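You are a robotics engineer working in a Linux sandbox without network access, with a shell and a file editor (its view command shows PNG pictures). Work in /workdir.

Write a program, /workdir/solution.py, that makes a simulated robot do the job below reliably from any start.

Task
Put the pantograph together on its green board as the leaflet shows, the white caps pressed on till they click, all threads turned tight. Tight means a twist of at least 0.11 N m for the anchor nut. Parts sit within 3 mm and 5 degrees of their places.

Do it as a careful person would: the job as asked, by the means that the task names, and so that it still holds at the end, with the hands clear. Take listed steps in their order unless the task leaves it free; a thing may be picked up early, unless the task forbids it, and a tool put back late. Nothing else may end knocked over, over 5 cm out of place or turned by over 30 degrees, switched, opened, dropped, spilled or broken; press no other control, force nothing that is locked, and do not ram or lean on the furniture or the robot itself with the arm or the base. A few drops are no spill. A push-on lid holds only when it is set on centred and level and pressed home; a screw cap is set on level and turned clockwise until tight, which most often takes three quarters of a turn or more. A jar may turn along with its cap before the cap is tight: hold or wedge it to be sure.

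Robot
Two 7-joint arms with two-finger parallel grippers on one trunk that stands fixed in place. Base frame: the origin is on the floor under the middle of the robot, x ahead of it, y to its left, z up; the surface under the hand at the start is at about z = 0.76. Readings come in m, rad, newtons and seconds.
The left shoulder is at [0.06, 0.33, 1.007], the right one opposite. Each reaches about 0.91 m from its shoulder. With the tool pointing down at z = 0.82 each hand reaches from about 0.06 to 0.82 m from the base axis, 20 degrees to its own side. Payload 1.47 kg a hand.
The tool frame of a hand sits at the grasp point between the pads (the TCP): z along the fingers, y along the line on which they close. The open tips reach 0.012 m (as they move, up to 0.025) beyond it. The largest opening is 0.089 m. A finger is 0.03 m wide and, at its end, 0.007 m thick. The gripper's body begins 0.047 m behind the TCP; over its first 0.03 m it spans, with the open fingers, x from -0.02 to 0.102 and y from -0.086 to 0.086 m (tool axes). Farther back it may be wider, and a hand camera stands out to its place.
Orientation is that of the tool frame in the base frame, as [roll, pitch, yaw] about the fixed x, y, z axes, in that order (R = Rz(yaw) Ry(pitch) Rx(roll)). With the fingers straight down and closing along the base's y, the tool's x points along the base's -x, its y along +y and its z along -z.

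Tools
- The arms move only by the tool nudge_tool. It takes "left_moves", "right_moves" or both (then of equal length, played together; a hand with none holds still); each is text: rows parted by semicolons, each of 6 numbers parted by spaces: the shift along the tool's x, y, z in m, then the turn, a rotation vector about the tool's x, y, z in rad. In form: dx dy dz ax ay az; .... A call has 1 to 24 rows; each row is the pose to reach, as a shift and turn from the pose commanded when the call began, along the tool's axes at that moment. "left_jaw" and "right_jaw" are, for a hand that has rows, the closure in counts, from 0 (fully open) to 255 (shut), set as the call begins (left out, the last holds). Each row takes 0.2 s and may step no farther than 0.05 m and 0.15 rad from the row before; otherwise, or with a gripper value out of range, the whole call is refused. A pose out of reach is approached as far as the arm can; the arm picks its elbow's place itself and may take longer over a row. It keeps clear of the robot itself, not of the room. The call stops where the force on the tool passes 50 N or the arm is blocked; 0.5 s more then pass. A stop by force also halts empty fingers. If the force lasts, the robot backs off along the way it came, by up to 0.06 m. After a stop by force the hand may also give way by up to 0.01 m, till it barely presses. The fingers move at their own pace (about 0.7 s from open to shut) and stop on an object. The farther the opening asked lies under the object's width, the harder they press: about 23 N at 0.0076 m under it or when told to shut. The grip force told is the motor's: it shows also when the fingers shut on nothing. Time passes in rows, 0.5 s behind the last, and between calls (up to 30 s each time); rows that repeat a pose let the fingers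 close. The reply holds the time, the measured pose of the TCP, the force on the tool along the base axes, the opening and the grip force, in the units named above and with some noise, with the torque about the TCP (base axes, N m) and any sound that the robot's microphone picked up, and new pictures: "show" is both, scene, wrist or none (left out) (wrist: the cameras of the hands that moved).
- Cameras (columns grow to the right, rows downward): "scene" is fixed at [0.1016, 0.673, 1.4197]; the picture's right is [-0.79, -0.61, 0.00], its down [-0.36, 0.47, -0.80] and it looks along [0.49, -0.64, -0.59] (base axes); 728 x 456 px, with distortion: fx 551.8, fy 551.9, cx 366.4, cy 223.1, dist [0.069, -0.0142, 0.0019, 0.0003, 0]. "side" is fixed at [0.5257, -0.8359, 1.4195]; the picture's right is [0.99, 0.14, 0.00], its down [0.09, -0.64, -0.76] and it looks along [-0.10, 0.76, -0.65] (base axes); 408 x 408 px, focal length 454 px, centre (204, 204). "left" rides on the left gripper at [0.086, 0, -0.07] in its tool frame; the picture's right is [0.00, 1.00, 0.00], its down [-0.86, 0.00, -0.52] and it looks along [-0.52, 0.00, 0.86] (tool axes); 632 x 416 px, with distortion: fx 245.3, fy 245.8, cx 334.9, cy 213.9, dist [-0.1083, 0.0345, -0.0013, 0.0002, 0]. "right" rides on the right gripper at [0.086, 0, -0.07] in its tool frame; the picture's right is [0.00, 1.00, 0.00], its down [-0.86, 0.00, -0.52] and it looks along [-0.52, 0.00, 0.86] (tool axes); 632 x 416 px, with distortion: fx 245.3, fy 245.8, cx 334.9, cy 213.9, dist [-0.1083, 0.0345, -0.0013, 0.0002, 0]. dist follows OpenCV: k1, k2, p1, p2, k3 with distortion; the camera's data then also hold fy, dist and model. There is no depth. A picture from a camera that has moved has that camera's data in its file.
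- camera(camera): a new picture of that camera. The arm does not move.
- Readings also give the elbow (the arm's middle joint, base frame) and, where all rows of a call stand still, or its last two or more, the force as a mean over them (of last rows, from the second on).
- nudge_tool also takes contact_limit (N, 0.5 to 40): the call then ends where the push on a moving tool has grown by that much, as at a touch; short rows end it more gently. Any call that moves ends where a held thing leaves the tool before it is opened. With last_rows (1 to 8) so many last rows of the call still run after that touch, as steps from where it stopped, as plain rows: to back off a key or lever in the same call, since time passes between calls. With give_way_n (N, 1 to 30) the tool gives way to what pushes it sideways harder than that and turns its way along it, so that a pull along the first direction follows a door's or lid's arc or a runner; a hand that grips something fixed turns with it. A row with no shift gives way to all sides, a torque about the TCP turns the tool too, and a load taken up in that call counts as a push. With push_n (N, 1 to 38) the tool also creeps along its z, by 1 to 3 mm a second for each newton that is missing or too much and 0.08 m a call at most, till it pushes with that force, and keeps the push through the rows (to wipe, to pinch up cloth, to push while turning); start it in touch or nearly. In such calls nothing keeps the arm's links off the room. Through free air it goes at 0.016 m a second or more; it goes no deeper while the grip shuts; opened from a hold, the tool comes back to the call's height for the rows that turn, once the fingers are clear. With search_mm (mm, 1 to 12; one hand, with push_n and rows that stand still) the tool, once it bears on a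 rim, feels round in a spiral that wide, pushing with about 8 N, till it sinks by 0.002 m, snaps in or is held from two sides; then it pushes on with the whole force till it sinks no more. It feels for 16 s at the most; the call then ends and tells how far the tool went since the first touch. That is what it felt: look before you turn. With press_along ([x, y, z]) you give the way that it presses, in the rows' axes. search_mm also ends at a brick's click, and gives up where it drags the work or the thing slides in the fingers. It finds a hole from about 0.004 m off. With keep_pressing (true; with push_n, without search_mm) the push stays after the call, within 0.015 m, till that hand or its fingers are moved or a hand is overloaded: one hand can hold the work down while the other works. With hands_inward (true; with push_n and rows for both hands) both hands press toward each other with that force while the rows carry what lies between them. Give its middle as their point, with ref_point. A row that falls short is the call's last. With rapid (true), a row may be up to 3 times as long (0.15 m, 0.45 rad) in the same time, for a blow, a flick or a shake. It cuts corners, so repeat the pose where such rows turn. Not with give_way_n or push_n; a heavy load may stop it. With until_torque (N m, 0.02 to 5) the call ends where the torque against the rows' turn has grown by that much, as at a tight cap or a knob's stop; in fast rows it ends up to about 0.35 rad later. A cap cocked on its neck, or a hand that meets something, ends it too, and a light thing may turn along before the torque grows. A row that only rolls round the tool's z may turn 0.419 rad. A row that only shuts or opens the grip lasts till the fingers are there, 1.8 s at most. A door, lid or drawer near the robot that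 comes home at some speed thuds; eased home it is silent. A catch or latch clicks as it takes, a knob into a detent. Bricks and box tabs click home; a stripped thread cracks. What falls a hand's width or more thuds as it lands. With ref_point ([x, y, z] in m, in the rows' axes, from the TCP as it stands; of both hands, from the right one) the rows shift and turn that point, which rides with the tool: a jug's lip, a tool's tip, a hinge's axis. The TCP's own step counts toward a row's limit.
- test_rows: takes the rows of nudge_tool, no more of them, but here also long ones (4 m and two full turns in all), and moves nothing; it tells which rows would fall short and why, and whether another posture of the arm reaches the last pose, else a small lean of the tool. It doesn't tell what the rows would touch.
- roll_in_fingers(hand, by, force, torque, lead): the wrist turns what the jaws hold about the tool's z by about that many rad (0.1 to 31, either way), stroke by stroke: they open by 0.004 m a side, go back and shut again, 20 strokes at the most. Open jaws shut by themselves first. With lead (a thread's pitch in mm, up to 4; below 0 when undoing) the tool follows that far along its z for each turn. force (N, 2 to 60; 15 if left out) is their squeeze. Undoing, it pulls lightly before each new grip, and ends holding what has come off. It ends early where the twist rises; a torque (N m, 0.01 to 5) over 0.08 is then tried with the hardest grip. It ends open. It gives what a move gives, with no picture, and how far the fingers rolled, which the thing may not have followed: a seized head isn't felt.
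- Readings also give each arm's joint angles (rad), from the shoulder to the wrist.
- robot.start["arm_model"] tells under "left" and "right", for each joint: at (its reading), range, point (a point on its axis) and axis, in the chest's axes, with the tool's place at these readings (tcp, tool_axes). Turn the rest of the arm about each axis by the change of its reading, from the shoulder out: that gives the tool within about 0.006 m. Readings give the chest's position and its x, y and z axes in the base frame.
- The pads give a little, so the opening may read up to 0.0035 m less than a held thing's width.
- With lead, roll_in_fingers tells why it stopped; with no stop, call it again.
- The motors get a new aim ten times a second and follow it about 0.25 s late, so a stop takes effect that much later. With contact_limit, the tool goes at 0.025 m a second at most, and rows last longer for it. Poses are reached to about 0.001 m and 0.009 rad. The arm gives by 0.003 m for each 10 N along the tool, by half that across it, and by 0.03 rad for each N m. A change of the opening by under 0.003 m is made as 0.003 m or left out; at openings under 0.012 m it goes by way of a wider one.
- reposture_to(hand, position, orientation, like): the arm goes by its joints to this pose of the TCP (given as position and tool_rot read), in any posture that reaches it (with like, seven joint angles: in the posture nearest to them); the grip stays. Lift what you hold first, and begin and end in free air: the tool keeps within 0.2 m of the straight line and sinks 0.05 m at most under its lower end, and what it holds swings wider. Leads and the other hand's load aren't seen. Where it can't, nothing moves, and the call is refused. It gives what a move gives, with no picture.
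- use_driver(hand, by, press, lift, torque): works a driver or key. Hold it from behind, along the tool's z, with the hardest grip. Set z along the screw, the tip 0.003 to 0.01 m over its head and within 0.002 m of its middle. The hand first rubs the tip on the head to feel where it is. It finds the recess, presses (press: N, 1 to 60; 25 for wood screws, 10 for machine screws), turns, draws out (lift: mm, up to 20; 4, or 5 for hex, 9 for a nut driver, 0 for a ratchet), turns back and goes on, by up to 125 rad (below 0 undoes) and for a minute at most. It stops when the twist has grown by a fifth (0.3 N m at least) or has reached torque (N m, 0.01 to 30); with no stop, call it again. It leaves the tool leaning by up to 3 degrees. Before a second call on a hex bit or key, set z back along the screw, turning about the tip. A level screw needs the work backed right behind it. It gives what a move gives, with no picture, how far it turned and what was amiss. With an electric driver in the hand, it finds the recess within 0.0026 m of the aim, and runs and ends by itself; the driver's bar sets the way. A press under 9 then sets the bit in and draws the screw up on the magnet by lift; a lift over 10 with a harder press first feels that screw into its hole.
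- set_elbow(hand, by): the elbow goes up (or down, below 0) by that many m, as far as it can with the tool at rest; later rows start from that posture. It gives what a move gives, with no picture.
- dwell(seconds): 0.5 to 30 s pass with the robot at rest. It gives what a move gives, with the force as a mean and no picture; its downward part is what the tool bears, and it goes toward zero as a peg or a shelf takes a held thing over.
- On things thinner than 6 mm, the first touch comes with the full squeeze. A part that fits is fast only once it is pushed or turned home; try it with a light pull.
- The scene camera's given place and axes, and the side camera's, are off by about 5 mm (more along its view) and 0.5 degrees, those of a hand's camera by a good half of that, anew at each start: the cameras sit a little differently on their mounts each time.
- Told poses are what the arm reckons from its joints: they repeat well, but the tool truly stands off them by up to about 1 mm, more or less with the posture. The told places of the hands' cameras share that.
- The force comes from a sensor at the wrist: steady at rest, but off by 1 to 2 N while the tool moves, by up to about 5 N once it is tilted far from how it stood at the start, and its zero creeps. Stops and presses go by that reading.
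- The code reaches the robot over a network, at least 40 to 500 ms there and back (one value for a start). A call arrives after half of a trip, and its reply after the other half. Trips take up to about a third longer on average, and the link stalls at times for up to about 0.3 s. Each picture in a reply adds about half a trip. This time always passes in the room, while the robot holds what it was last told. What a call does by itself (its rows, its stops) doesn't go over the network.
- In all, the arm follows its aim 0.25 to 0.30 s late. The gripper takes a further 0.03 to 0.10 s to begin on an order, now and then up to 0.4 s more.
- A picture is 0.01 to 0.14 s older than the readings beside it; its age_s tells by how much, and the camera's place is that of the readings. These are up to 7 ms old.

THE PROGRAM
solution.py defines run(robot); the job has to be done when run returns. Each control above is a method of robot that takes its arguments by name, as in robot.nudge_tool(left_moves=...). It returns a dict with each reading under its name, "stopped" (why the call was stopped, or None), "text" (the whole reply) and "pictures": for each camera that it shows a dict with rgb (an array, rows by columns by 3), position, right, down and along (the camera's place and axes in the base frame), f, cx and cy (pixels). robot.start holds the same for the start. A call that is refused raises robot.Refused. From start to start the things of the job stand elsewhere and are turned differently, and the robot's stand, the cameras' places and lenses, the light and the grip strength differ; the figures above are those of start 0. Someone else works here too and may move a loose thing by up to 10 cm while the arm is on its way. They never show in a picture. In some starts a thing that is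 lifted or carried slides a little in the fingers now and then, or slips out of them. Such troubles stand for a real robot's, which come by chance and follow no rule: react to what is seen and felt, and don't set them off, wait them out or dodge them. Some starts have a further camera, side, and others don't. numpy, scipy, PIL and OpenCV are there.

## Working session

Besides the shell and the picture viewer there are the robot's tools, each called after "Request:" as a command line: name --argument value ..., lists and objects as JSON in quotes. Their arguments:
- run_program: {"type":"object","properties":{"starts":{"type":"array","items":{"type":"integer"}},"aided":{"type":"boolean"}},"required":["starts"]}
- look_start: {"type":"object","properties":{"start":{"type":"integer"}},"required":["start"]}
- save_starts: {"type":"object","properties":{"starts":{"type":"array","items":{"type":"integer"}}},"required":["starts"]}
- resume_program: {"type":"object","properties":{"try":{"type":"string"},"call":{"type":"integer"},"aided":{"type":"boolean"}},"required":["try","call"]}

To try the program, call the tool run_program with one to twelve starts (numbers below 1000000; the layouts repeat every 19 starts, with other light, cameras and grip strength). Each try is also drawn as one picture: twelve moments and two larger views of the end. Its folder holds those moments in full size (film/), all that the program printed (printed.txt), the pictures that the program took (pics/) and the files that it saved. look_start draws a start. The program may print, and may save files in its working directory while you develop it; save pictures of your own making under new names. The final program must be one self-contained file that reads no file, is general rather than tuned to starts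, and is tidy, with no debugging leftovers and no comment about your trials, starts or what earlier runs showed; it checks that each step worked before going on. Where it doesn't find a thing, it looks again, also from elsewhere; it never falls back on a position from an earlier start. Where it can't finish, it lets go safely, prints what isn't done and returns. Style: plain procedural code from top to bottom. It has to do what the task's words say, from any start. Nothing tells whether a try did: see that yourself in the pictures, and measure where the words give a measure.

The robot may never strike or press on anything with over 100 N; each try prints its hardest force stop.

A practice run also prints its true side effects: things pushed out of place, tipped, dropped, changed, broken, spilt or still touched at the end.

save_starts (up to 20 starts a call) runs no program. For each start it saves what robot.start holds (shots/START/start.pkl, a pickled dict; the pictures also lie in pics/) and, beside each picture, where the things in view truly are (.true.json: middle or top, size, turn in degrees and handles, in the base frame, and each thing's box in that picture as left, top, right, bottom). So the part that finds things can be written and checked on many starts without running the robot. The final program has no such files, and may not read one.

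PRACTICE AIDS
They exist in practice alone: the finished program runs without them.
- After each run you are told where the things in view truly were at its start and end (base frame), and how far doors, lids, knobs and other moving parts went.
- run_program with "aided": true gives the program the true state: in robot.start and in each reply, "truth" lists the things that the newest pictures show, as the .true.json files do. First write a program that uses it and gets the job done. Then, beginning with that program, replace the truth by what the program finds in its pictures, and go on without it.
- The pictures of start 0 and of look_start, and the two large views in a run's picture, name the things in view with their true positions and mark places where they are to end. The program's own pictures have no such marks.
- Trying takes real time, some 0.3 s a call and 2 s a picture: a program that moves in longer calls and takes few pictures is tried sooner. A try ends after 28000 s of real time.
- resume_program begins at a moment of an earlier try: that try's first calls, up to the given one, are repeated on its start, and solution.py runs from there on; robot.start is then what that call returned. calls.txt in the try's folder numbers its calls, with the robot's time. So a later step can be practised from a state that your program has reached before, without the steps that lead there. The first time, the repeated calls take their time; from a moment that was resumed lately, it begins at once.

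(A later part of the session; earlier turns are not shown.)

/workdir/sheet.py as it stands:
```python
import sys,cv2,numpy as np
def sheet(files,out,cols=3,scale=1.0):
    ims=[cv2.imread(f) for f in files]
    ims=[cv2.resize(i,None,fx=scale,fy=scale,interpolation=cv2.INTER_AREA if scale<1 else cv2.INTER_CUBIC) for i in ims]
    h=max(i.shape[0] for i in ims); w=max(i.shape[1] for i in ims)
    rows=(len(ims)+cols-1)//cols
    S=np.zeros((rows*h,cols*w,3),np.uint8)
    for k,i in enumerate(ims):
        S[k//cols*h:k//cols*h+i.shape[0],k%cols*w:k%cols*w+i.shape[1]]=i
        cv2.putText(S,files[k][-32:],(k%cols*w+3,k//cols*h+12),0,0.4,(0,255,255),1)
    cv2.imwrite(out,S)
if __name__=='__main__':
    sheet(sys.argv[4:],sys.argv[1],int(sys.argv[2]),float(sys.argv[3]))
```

View /workdir/v/a.png

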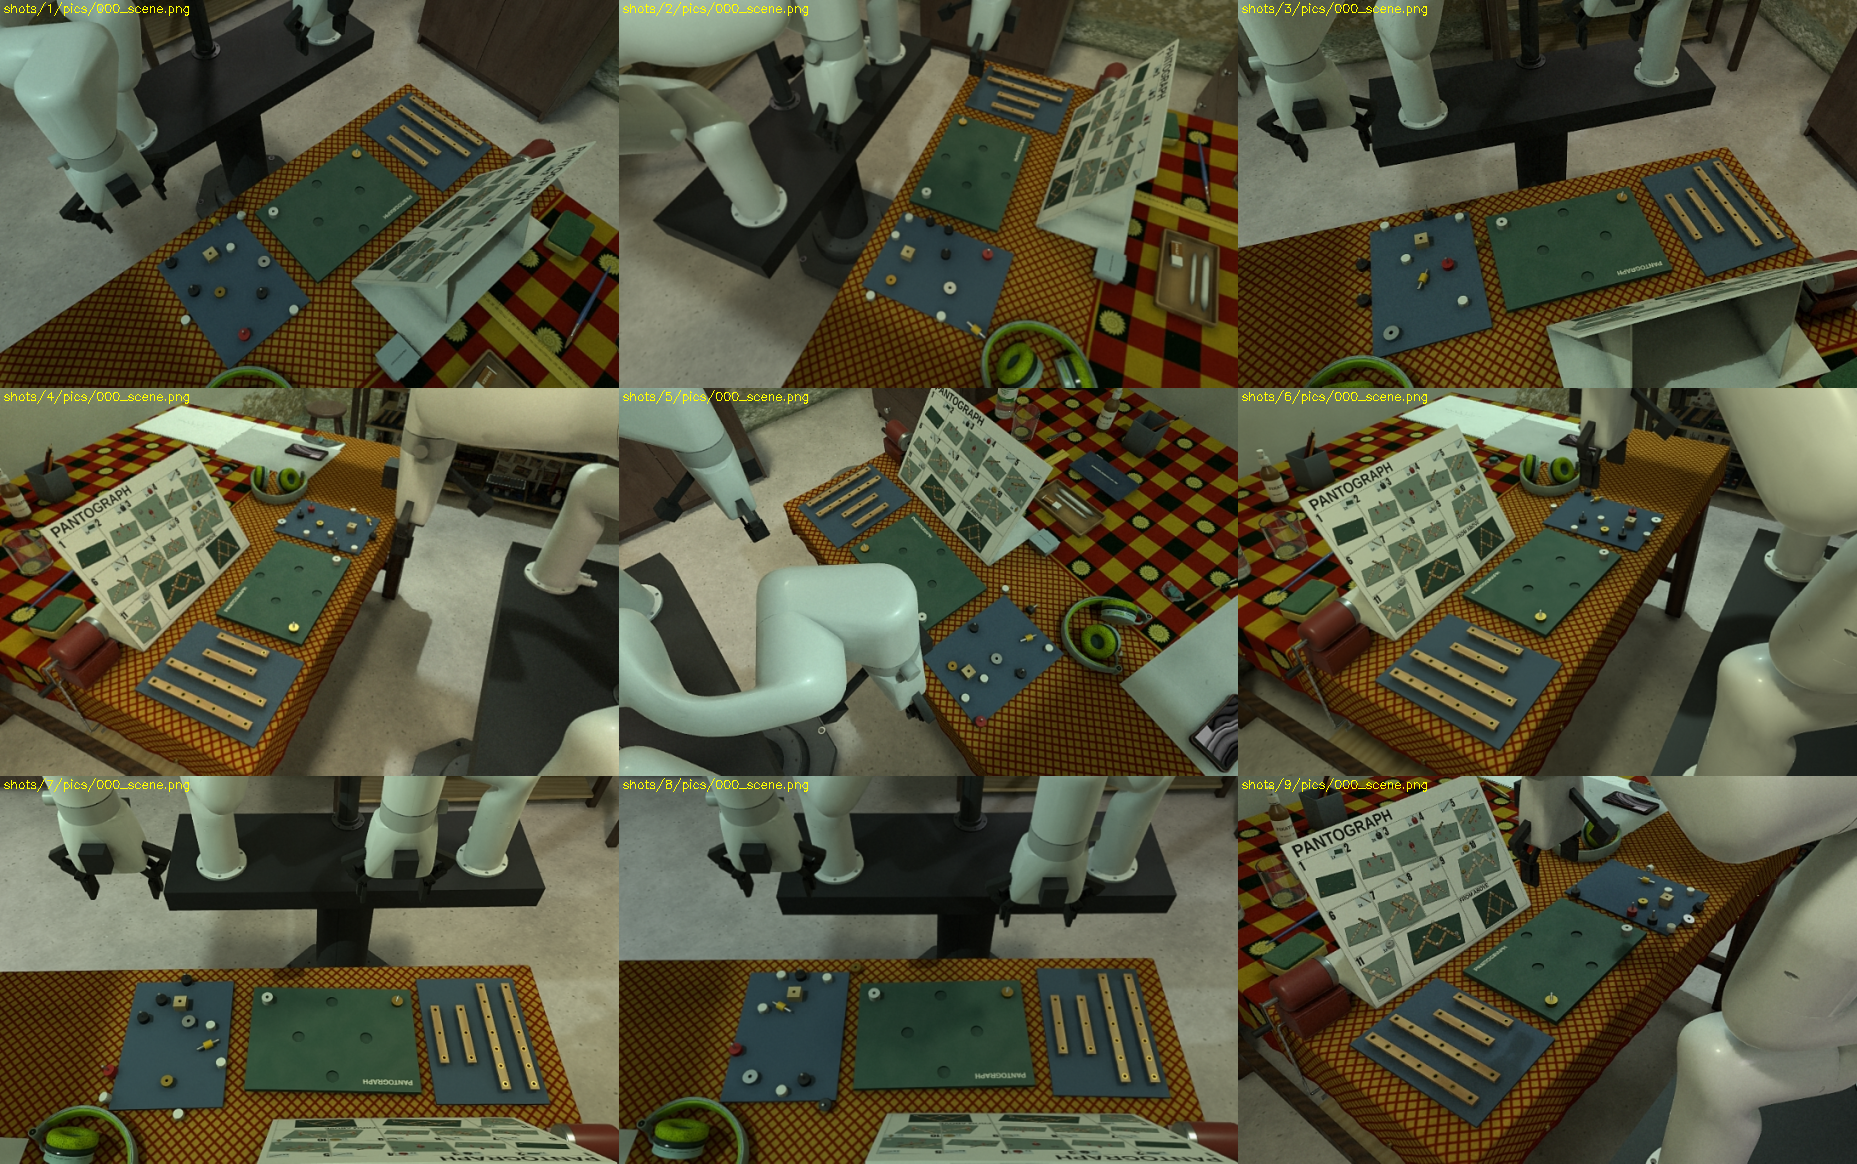

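View /workdir/v/b.png

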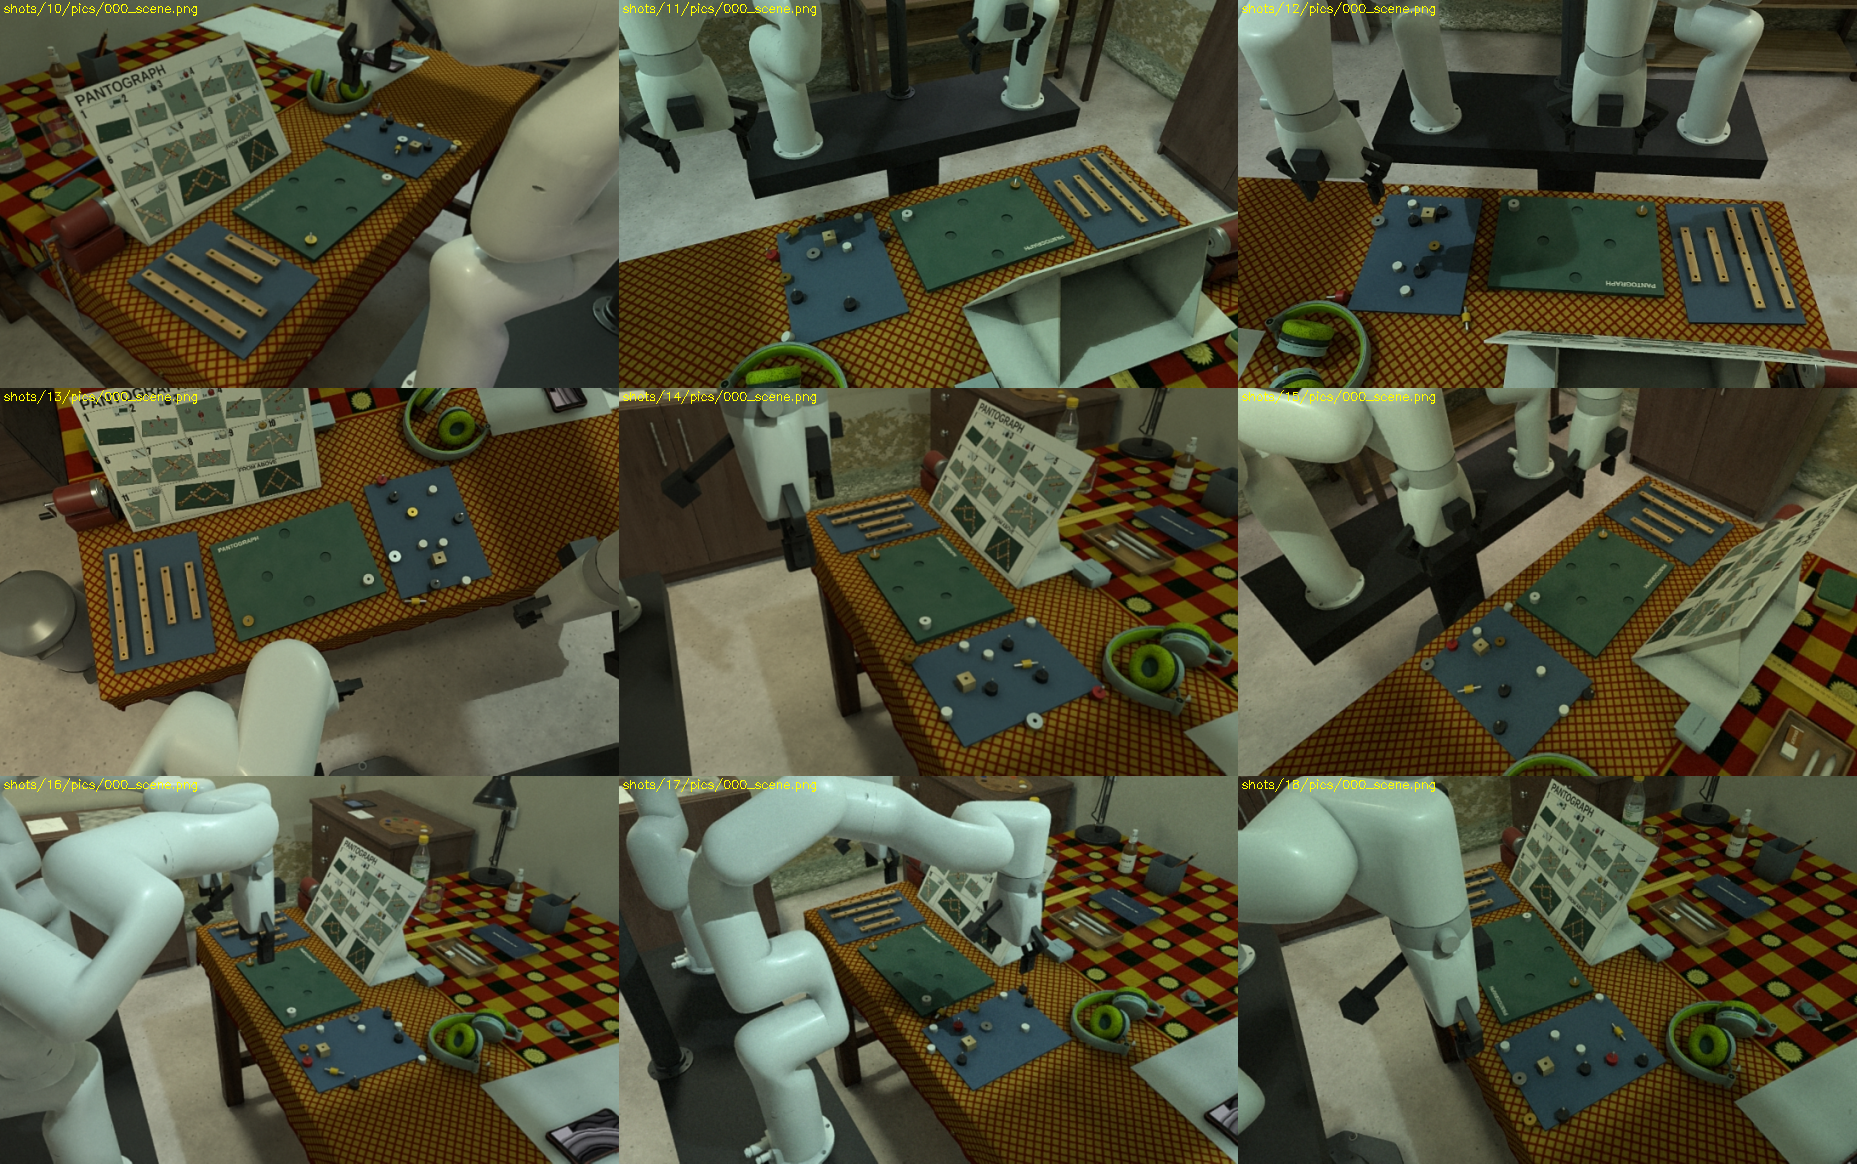

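```bash
cd /workdir; cat > geo.py <<'E'
import numpy as np, cv2, json, pickle
from scipy.spatial.transform import Rotation as Rot
def loadpic(f):
    d=json.load(open(f.replace('.png','.json')))
    p={k:(np.array(v) if isinstance(v,list) else v) for k,v in d.items()}
    p['rgb']=cv2.imread(f)[:,:,::-1].copy()
    return p
def K(p): return np.array([[p['f'],0,p['cx']],[0,p.get('fy',p['f']),p['cy']],[0,0,1.]])
def D(p): return np.array(p.get('dist',np.zeros(5)),float)
def RC(p):
    R=np.array([p['right'],p['down'],p['along']],float)
    u,s,vt=np.linalg.svd(R); return u@vt
def proj(p,X):
    X=np.atleast_2d(X)
    c=(X-p['position'])@RC(p).T
    return cv2.projectPoints(c.astype(float),np.zeros(3),np.zeros(3),K(p),D(p))[0][:,0]
def ray(p,uv):
    uv=np.atleast_2d(np.array(uv,float))
    n=cv2.undistortPointsIter(uv[:,None],K(p),D(p),None,None,(3,50,1e-9))[:,0]
    d=np.c_[n,np.ones(len(n))]@RC(p)
    return d/np.linalg.norm(d,axis=1,keepdims=True)
def onz(p,uv,z):
    d=ray(p,uv); t=(z-p['position'][2])/d[:,2]
    return p['position']+d*t[:,None]
def tri(obs):
    A=np.zeros((3,3));b=np.zeros(3)
    for p,uv in obs:
        d=ray(p,uv)[0]; M=np.eye(3)-np.outer(d,d); A+=M; b+=M@p['position']
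    return np.linalg.solve(A,b)
E
python3 - <<'E'
from geo import *
p=loadpic('shots/0/pics/000_scene.png')
print(onz(p,[[204,293],[358,194]],0.762))
for z in (0.95,1.0,1.05): print(onz(p,[[116,127],[304,56]],z))
E
```

```text
[[ 0.74000466  0.29246083  0.762     ]
 [ 0.72014928 -0.1070465   0.762     ]]
[[ 1.03452781  0.21079522  0.95      ]
 [ 1.01656491 -0.27795661  0.95      ]]
[[ 0.93521678  0.25999734  1.        ]
 [ 0.91916605 -0.1767264   1.        ]]
[[ 0.83590575  0.30919947  1.05      ]
 [ 0.82176719 -0.07549619  1.05      ]]
```

```bash
cd /workdir; cat > lib0.py <<'E'
import numpy as np, cv2, pickle
from scipy.spatial.transform import Rotation as Rot
S={}
def rot(rpy): return Rot.from_euler('xyz',rpy).as_matrix()
def note(r):
    S['r']=r
    return r
def pose(h):
    r=S['r']; return np.array(r[h+'_position'],float),rot(r[h+'_tool_rot'])
def down(yaw=0.,lean=0.):
    return Rot.from_euler('z',yaw).as_matrix()@Rot.from_euler('y',-lean).as_matrix()@np.diag([-1.,1,-1])
def rows_to(p0,R0,p,R,step=0.045,astep=0.14,nmin=1):
    d=R0.T@(p-p0); a=Rot.from_matrix(R0.T@R).as_rotvec()
    n=max(nmin,int(np.ceil(max(np.linalg.norm(d)/step,np.linalg.norm(a)/astep))))
    return [np.r_[d,a]*(k+1)/n for k in range(n)]
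def txt(rows): return '; '.join(' '.join('%.5f'%v for v in r) for r in rows)
def go(robot,h,p,R,jaw=None,step=0.045,hold=0,**kw):
    p=np.array(p,float)
    while True:
        p0,R0=pose(h)
        rows=rows_to(p0,R0,p,R,step)
        last=len(rows)+hold<=24
        rows=rows+[rows[-1]]*hold if last else rows[:20]
        a={h+'_moves':txt(rows)}
        if jaw is not None: a[h+'_jaw']=int(jaw)
        r=note(robot.nudge_tool(**a,**(kw if last else {})))
        if last or r['stopped']: break
    q,Q=pose(h)
    print(h,'t',r['time_s'],'err',np.round((q-p)*1000,1),np.round(Rot.from_matrix(Q@R.T).as_rotvec(),4),'F',r[h+'_wrist_force'],'w',r[h+'_grip_width'],r['stopped'])
    return r
CAM=np.array([0.086,0,-0.07]); CAL=np.array([-0.5174,0,0.8558])
def view(robot,h,target,dist,R,jaw=None):
    p=np.array(target)-R@CAL*dist-R@CAM
    return go(robot,h,p,R,jaw=jaw,show='wrist')
E
cat lib0.py > solution.py; cat >> solution.py <<'E'
def run(robot):
    note(robot.start)
    b0=np.array([0.74,0.292,0.765]); b1=np.array([0.72,-0.107,0.765]); up=np.array([0.096,0.0,0.285])
    R=down(-0.05,np.radians(40))
    r=view(robot,'left',(b0+b1)/2+up*0.5,0.26,R)
    print(r['text'])
    print([k for k in r])
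    for v in (0.72,0.45,0.2):
        for u in ((0.15,0.38,0.62,0.85) if v!=0.45 else (0.85,0.62,0.38,0.15)):
            view(robot,'left',b0+(b1-b0)*u+up*v,0.165,R)
    view(robot,'left',(b0+b1)/2+up*0.6,0.3,R)
    R=down(0,-np.radians(31))
    view(robot,'left',[0.588,-0.025,0.77],0.25,R)
    view(robot,'left',[0.577,0.29,0.77],0.22,R)
    view(robot,'right',[0.577,-0.31,0.77],0.22,R)
    view(robot,'right',[0.577,-0.31,0.77],0.16,down(0,0))
    view(robot,'right',[0.5,-0.31,0.77],0.16,down(0,0.3))
E
```

```text
(no output)
```

Request:
run_program --starts '[0]' --aided true

```text
start 0: the program ran to its end; ended at 36 s after 19 calls; force stops 0; side effects: none; picture: runs/002_start0/film.png
truly, at the start (base frame, m): setting board middle [0.588, -0.025, 0.778], turned -91.0 degrees; pivot foot middle [0.654, -0.432, 0.778], turned 52.0 degrees; pivot foot middle [0.555, -0.394, 0.782], turned -88.0 degrees; pivot foot middle [0.563, -0.325, 0.782], turned 91.0 degrees; tracer foot middle [0.695, -0.282, 0.782], turned 74.0 degrees; long arm middle [0.579, 0.363, 0.776], turned -2.0 degrees; long arm middle [0.577, 0.313, 0.776], turned -2.0 degrees; short arm middle [0.576, 0.263, 0.776], turned -2.0 degrees; short arm middle [0.575, 0.213, 0.776], turned -2.0 degrees; lead holder middle [0.624, -0.274, 0.773], turned 8.0 degrees; ring weight middle [0.596, -0.377, 0.771], turned 175.0 degrees; pivot cap middle [0.592, -0.213, 0.77], turned 93.0 degrees; pivot cap middle [0.448, -0.304, 0.772], turned 22.0 degrees; pivot cap middle [0.535, -0.261, 0.772], turned 90.0 degrees; pivot cap middle [0.484, -0.347, 0.772], turned 88.0 degrees; anchor nut middle [0.54, -0.209, 0.77], turned -1.0 degrees
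truly, at the end (base frame, m): setting board middle [0.588, -0.025, 0.778], turned -91.0 degrees; pivot foot middle [0.654, -0.432, 0.778], turned 52.0 degrees; pivot foot middle [0.555, -0.394, 0.782], turned -88.0 degrees; pivot foot middle [0.563, -0.325, 0.782], turned 91.0 degrees; tracer foot middle [0.695, -0.282, 0.782], turned 74.0 degrees; long arm middle [0.579, 0.363, 0.776], turned -2.0 degrees; long arm middle [0.577, 0.313, 0.776], turned -2.0 degrees; short arm middle [0.576, 0.263, 0.776], turned -2.0 degrees; short arm middle [0.575, 0.213, 0.776], turned -2.0 degrees; lead holder middle [0.624, -0.274, 0.773], turned 8.0 degrees; ring weight middle [0.596, -0.377, 0.771], turned 175.0 degrees; pivot cap middle [0.592, -0.213, 0.77], turned 93.0 degrees; pivot cap middle [0.448, -0.304, 0.772], turned 22.0 degrees; pivot cap middle [0.535, -0.261, 0.772], turned 90.0 degrees; pivot cap middle [0.484, -0.347, 0.772], turned 88.0 degrees; anchor nut middle [0.54, -0.209, 0.77], turned -1.0 degrees
 0.0, 3.14]
right_wrist_force: [0.0, -0.1, 0.0]
right_ft_torque: [0.02, 0.01, -0.01]
right_grip_width: 0.0888
right_gripper_force: 0.0
right_joint angles: [1.145, -0.742, -0.922, 2.25, -0.576, 1.424, -2.67]
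right_elbow: [0.026, -0.5058, 1.2439]
left joints allow a turn about the tool's z of: [0.873, -6.283]
chest position: [0.0001, 0.0001, 1.007]
chest axes: [[1.0, 0.0, 0.0], [0.0, 1.0, 0.0], [0.0, 0.0, 1.0]]
['stopped', 'text', 'time_s', 'left_position', 'left_tool_rot', 'left_wrist_force', 'left_ft_torque', 'left_grip_width', 'left_gripper_force', 'left_joint angles', 'left_elbow', 'right_position', 'right_tool_rot', 'right_wrist_force', 'right_ft_torque', 'right_grip_width', 'right_gripper_force', 'right_joint angles', 'right_elbow', "left joints allow a turn about the tool's z of", 'chest position', 'chest axes', 'truth', 'pictures']
left t 3.9 err [1.4 0.2 1. ] [ 0.0001 -0.0039 -0.0053] F [-0.1, 0.5, 0.5] w 0.0888 None
left t 6.1 err [ 0.2  0.7 -1.2] [-0.0028 -0.0017 -0.0009] F [-0.2, 0.2, 0.1] w 0.0888 None
left t 7.7 err [-0.5 -0.6 -0.2] [0.003  0.005  0.0017] F [-0.3, -0.2, 0.1] w 0.0888 None
left t 9.2 err [-0.1  0.6  0.6] [-0.0057  0.0024 -0.0015] F [-0.2, 0.2, -0.2] w 0.0888 None
left t 11.3 err [ 1.  -0.8 -0.3] [ 0.0065 -0.0022 -0.0001] F [-0.1, 0.0, -0.2] w 0.0888 None
left t 12.7 err [-0.5 -1.3  0.8] [-0.0045 -0.0037 -0.0002] F [-0.2, 0.1, 0.4] w 0.0888 None
left t 14.9 err [-0.5 -0.  -1.6] [0.0052 0.0019 0.0006] F [-0.2, 0.4, 0.0] w 0.0888 None
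left t 16.5 err [-0.3  0.7 -0. ] [-0.0049  0.0024  0.0022] F [-0.4, 0.9, 0.1] w 0.0888 None
left t 17.7 err [ 0.4 -0.1  0.5] [ 0.001  -0.0039  0.0024] F [-0.1, 0.5, 0.3] w 0.0888 None
left t 19.1 err [-0.6  1.1 -0.8] [-0.0011  0.0032 -0.0016] F [0.2, 0.6, 0.0] w 0.0888 None
left t 21.4 err [0.6 0.9 0.8] [-0.0011  0.0032 -0.0046] F [-0.5, 0.2, 0.2] w 0.0888 None
left t 22.9 err [-0.7 -0.6 -0.8] [ 0.0025 -0.004  -0.0003] F [-0.5, -0.2, 0.0] w 0.0888 None
left t 24.9 err [-0.4  0.4 -1.4] [ 0.0026 -0.002  -0.0013] F [-0.6, 0.7, -0.3] w 0.0888 None
left t 28.1 err [-2.9 33.8 33.5] [-0.0122 -0.335  -0.0096] F [-0.1, 0.2, -0.5] w 0.0888 None
left t 30.3 err [-0.2 -1.6  0.9] [ 0.0014 -0.0021  0.0008] F [-0.4, -0.8, -0.1] w 0.0888 None
right t 32.6 err [ 0.4 -0.6  0.7] [ 0.0031 -0.002  -0.0003] F [0.1, -0.2, 0.2] w 0.0888 None
right t 34.2 err [-0.6  0.  -0.2] [-0.0066  0.002  -0.0006] F [0.1, 0.1, -0.2] w 0.0888 None
right t 35.7 err [ 0.  -0.2 -0.3] [ 0.0015  0.001  -0.0011] F [0.1, -0.1, 0.4] w 0.0888 None
```

```bash
cd /workdir; ls runs/002_start0 runs/002_start0/pics; cat runs/002_start0/calls.txt | cut -c1-200 | head -5; head -40 runs/002_start0/printed.txt
```

```text
runs/002_start0:
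calls.txt
film
film.png
pics
printed.txt
solution.py

runs/002_start0/pics:
000_left.json
000_left.png
000_right.json
000_right.png
000_scene.json
000_scene.png
000_side.json
000_side.png
001_left.json
001_left.png
002_left.json
002_left.png
003_left.json
003_left.png
005_left.json
005_left.png
006_left.json
006_left.png
007_left.json
007_left.png
009_left.json
009_left.png
010_left.json
010_left.png
011_left.json
011_left.png
013_left.json
013_left.png
014_left.json
014_left.png
015_left.json
015_left.png
016_left.json
016_left.png
018_left.json
018_left.png
019_left.json
019_left.png
021_left.json
021_left.png
022_right.json
022_right.png
023_right.json
023_right.png
025_right.json
025_right.png
1 1.9 s nudge_tool
2 3.9 s nudge_tool
3 6.1 s nudge_tool
4 7.7 s nudge_tool
5 9.2 s nudge_tool
left t 1.9 err [-0.6  0.1 -0.3] [0.0013 0.0011 0.0054] F [0.0, 0.2, 0.1] w 0.0888 None
time_s: 1.9
left_position: [0.6424, 0.0994, 0.9928]
left_tool_rot: [3.14, 0.697, 3.096]
left_wrist_force: [0.0, 0.2, 0.1]
left_ft_torque: [-0.02, 0.02, -0.03]
left_grip_width: 0.0888
left_gripper_force: 0.1
left_joint angles: [0.44, 0.162, -0.047, 2.028, -0.656, 0.358, -2.243]
left_elbow: [0.1511, 0.2899, 1.288]
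right_position: [0.4237, -0.3522, 1.0119]
right_tool_rot: [3.142, 0.0, 3.14]
right_wrist_force: [0.0, -0.1, 0.0]
right_ft_torque: [0.02, 0.01, -0.01]
right_grip_width: 0.0888
right_gripper_force: 0.0
right_joint angles: [1.145, -0.742, -0.922, 2.25, -0.576, 1.424, -2.67]
right_elbow: [0.026, -0.5058, 1.2439]
left joints allow a turn about the tool's z of: [0.873, -6.283]
chest position: [0.0001, 0.0001, 1.007]
chest axes: [[1.0, 0.0, 0.0], [0.0, 1.0, 0.0], [0.0, 0.0, 1.0]]
['stopped', 'text', 'time_s', 'left_position', 'left_tool_rot', 'left_wrist_force', 'left_ft_torque', 'left_grip_width', 'left_gripper_force', 'left_joint angles', 'left_elbow', 'right_position', 'right_tool_rot', 'right_wrist_force', 'right_ft_torque', 'right_grip_width', 'right_gripper_force', 'right_joint angles', 'right_elbow', "left joints allow a turn about the tool's z of", 'chest position', 'chest axes', 'truth', 'pictures']
left t 3.9 err [1.4 0.2 1. ] [ 0.0001 -0.0039 -0.0053] F [-0.1, 0.5, 0.5] w 0.0888 None
left t 6.1 err [ 0.2  0.7 -1.2] [-0.0028 -0.0017 -0.0009] F [-0.2, 0.2, 0.1] w 0.0888 None
left t 7.7 err [-0.5 -0.6 -0.2] [0.003  0.005  0.0017] F [-0.3, -0.2, 0.1] w 0.0888 None
left t 9.2 err [-0.1  0.6  0.6] [-0.0057  0.0024 -0.0015] F [-0.2, 0.2, -0.2] w 0.0888 None
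left t 11.3 err [ 1.  -0.8 -0.3] [ 0.0065 -0.0022 -0.0001] F [-0.1, 0.0, -0.2] w 0.0888 None
left t 12.7 err [-0.5 -1.3  0.8] [-0.0045 -0.0037 -0.0002] F [-0.2, 0.1, 0.4] w 0.0888 None
left t 14.9 err [-0.5 -0.  -1.6] [0.0052 0.0019 0.0006] F [-0.2, 0.4, 0.0] w 0.0888 None
left t 16.5 err [-0.3  0.7 -0. ] [-0.0049  0.0024  0.0022] F [-0.4, 0.9, 0.1] w 0.0888 None
left t 17.7 err [ 0.4 -0.1  0.5] [ 0.001  -0.0039  0.0024] F [-0.1, 0.5, 0.3] w 0.0888 None
left t 19.1 err [-0.6  1.1 -0.8] [-0.0011  0.0032 -0.0016] F [0.2, 0.6, 0.0] w 0.0888 None
left t 21.4 err [0.6 0.9 0.8] [-0.0011  0.0032 -0.0046] F [-0.5, 0.2, 0.2] w 0.0888 None
left t 22.9 err [-0.7 -0.6 -0.8] [ 0.0025 -0.004  -0.0003] F [-0.5, -0.2, 0.0] w 0.0888 None
left t 24.9 err [-0.4  0.4 -1.4] [ 0.0026 -0.002  -0.0013] F [-0.6, 0.7, -0.3] w 0.0888 None
left t 28.1 err [-2.9 33.8 33.5] [-0.0122 -0.335  -0.0096] F [-0.1, 0.2, -0.5] w 0.0888 None
left t 30.3 err [-0.2 -1.6  0.9] [ 0.0014 -0.0021  0.0008] F [-0.4, -0.8, -0.1] w 0.0888 None
right t 32.6 err [ 0.4 -0.6  0.7] [ 0.0031 -0.002  -0.0003] F [0.1, -0.2, 0.2] w 0.0888 None
right t 34.2 err [-0.6  0.  -0.2] [-0.0066  0.002  -0.0006] F [0.1, 0.1, -0.2] w 0.0888 None
right t 35.7 err [ 0.  -0.2 -0.3] [ 0.0015  0.001  -0.0011] F [0.1, -0.1, 0.4] w 0.0888 None
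```

```bash
cd /workdir; cat > leaf.py <<'E'
from geo import *
import glob,sys
b0=np.array([0.74,0.292,0.765]); b1=np.array([0.72,-0.107,0.765]); up=np.array([0.096,0.0,0.285])
e1=(b1-b0)/np.linalg.norm(b1-b0); e2=up-e1*(up@e1); e2/=np.linalg.norm(e2)
def rect(p,u0,u1,v0,v1,res):
    U,V=np.meshgrid(np.arange(u0,u1,res),np.arange(v1,v0,-res))
    X=b0+U[...,None]*e1+V[...,None]*e2
    uv=proj(p,X.reshape(-1,3)).reshape(*U.shape,2).astype(np.float32)
    return cv2.remap(p['rgb'],uv[...,0],uv[...,1],cv2.INTER_CUBIC)
fs=sorted(glob.glob('runs/002_start0/pics/*left.png'))[1:]
p=loadpic(fs[0]); cv2.imwrite('v/leaf.png',rect(p,-0.02,0.42,-0.02,0.32,0.0003)[:,:,::-1])
for i,f in enumerate(fs[1:13]):
    p=loadpic(f)
    im=cv2.resize(p['rgb'][::-1,::-1][90:],None,fx=2.5,fy=2.5,interpolation=cv2.INTER_CUBIC)
    im=np.clip(im*1.5,0,255).astype(np.uint8)
    cv2.imwrite(f'v/leaf{i}.png',im[:,:,::-1])
E
python3 leaf.py
```

```text
(no output)
```

View /workdir/v/leaf.png

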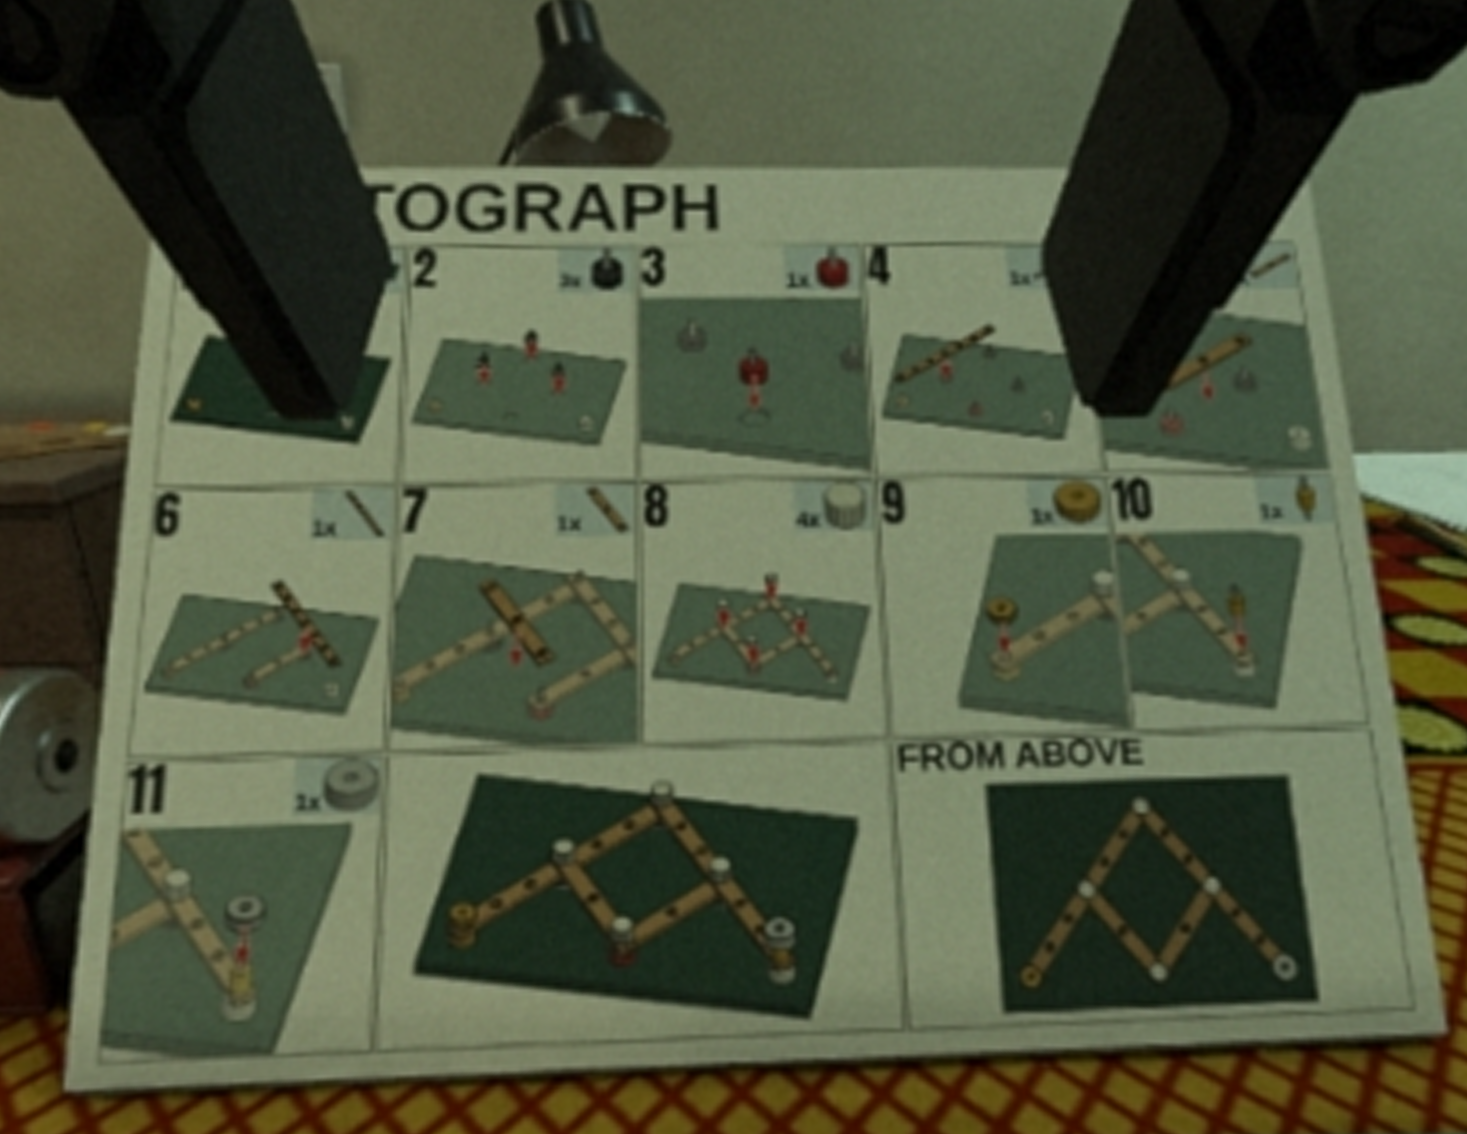

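```bash
cd /workdir; python3 sheet.py v/a.png 2 0.62 v/leaf{0,1,2,3}.png;python3 sheet.py v/b.png 2 0.62 v/leaf{7,6,5,4}.png; python3 sheet.py v/c.png 2 0.62 v/leaf{8,9,10,11}.png
```

```text
(no output)
```

View /workdir/v/a.png

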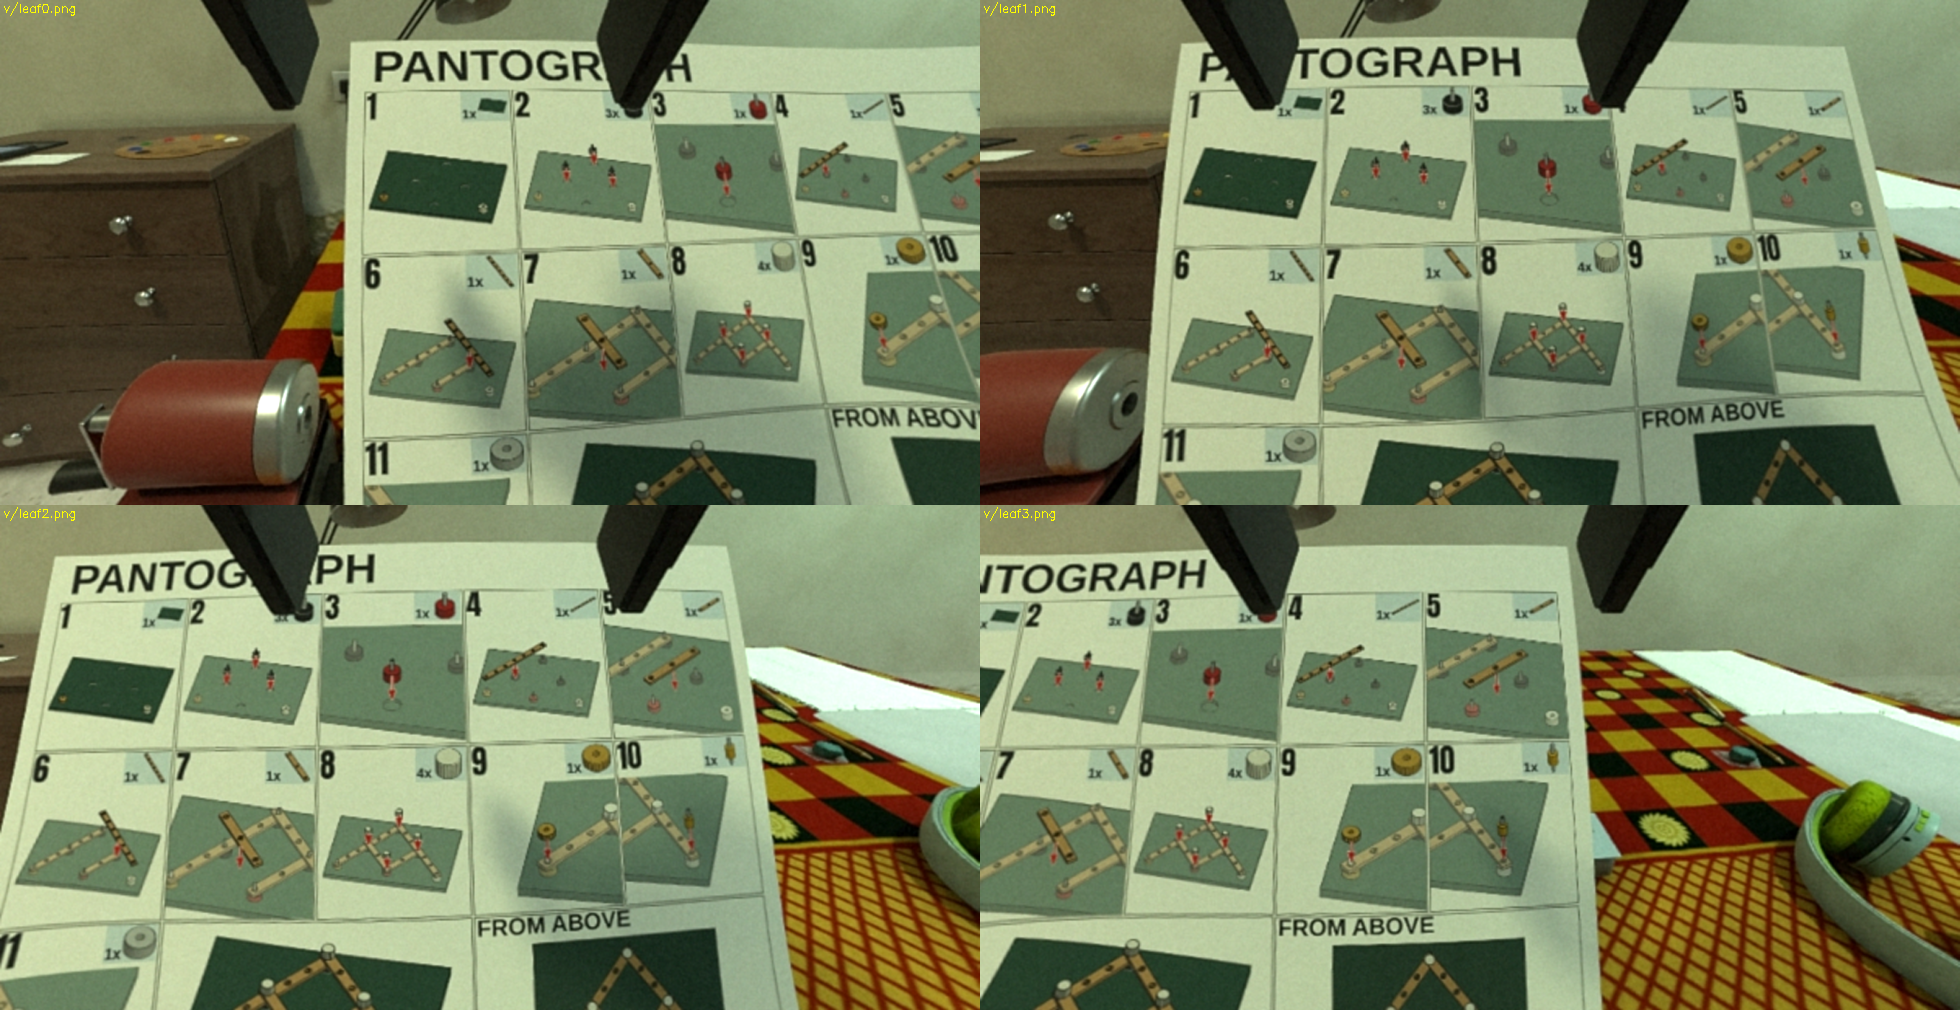

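View /workdir/v/b.png

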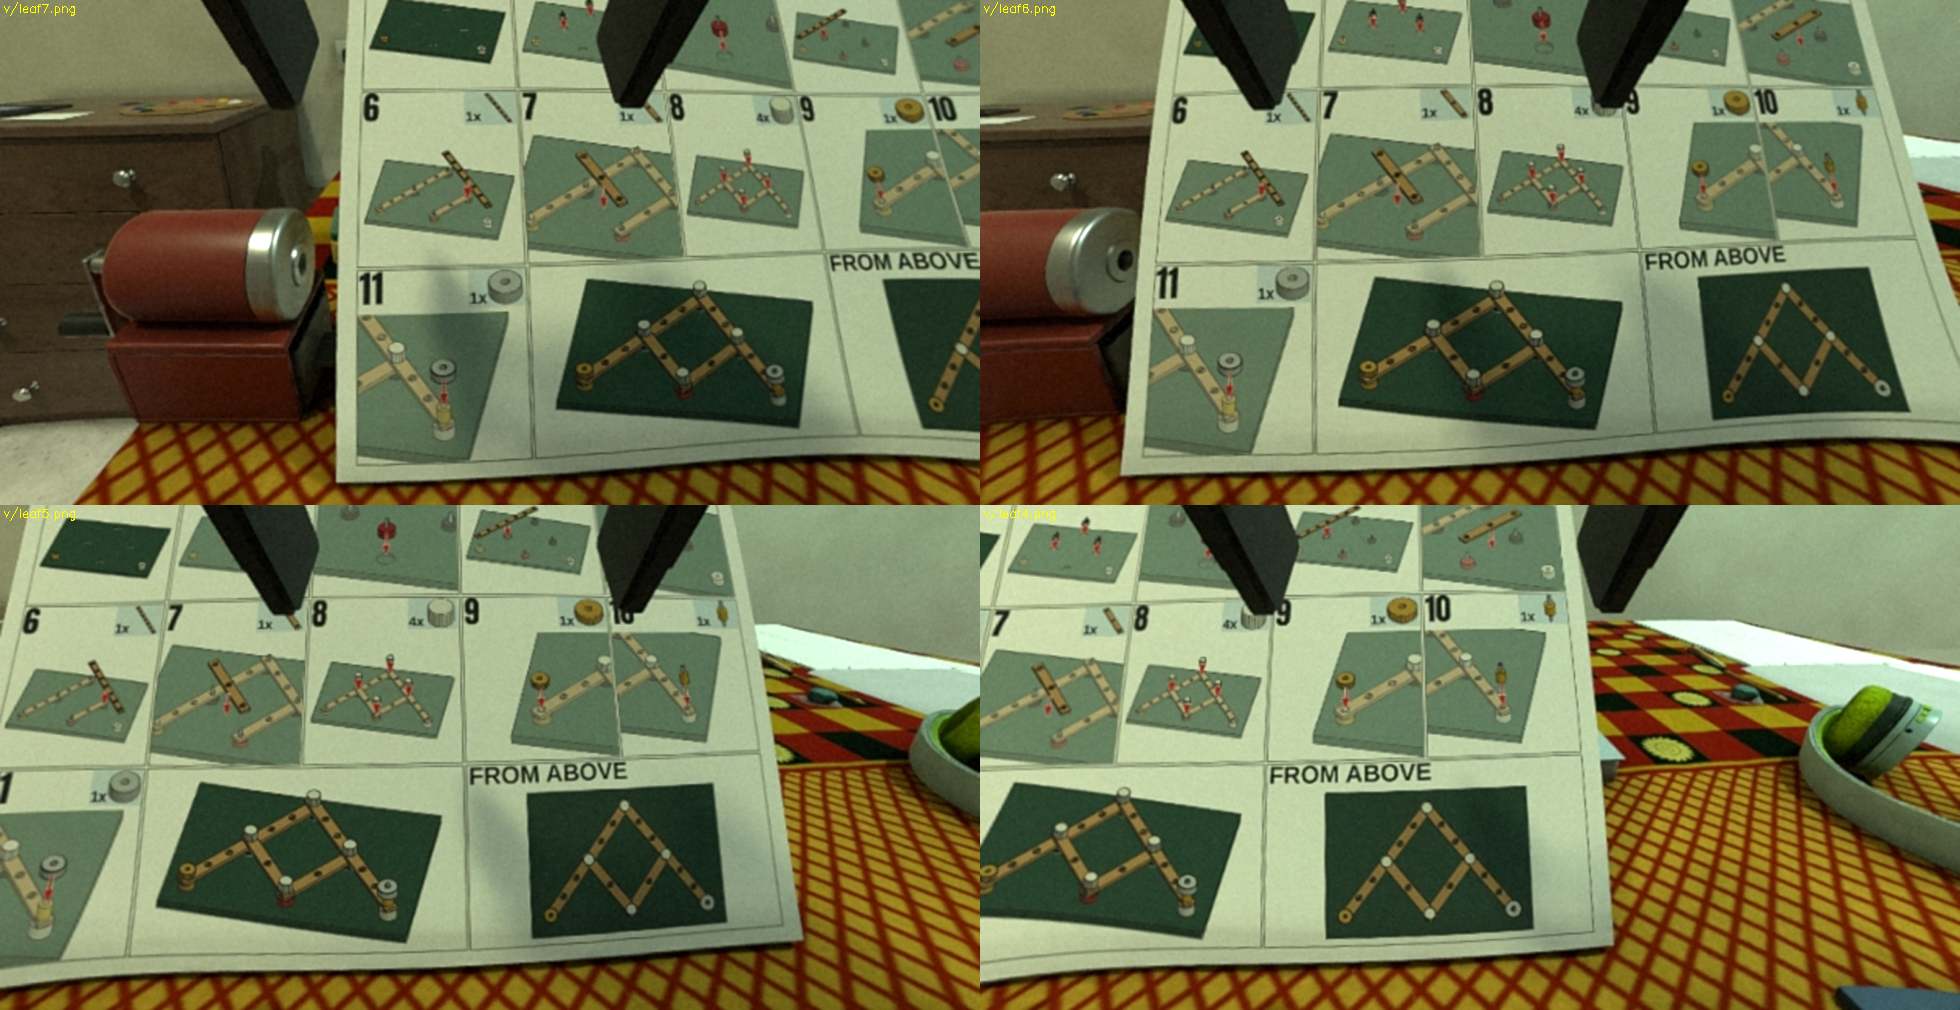

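```bash
cd /workdir; cat > show.py <<'E'
import sys,cv2,numpy as np
def prep(f,crop=None,scale=1.0,gain=1.5,flip=True):
    i=cv2.imread(f)
    if crop: i=i[crop[1]:crop[3],crop[0]:crop[2]]
    if flip: i=i[::-1,::-1]
    i=cv2.resize(i,None,fx=scale,fy=scale,interpolation=cv2.INTER_CUBIC)
    return (255*(i/255.)**(1/gain)).astype(np.uint8)
def tile(ims,out,cols,labels=None):
    h=max(i.shape[0] for i in ims); w=max(i.shape[1] for i in ims)
    rows=(len(ims)+cols-1)//cols
    S=np.zeros((rows*h,cols*w,3),np.uint8)
    for k,i in enumerate(ims):
        S[k//cols*h:k//cols*h+i.shape[0],k%cols*w:k%cols*w+i.shape[1]]=i
        if labels: cv2.putText(S,str(labels[k]),(k%cols*w+3,k//cols*h+12),0,0.42,(0,255,255),1)
    cv2.imwrite(out,S)
E
python3 - <<'E'
from show import *
d='runs/002_start0/pics/'
tile([prep(d+f,scale=1.5) for f in ['019_left.png','021_left.png','022_right.png','023_right.png']],'v/a.png',2)
E
```

```text
(no output)
```

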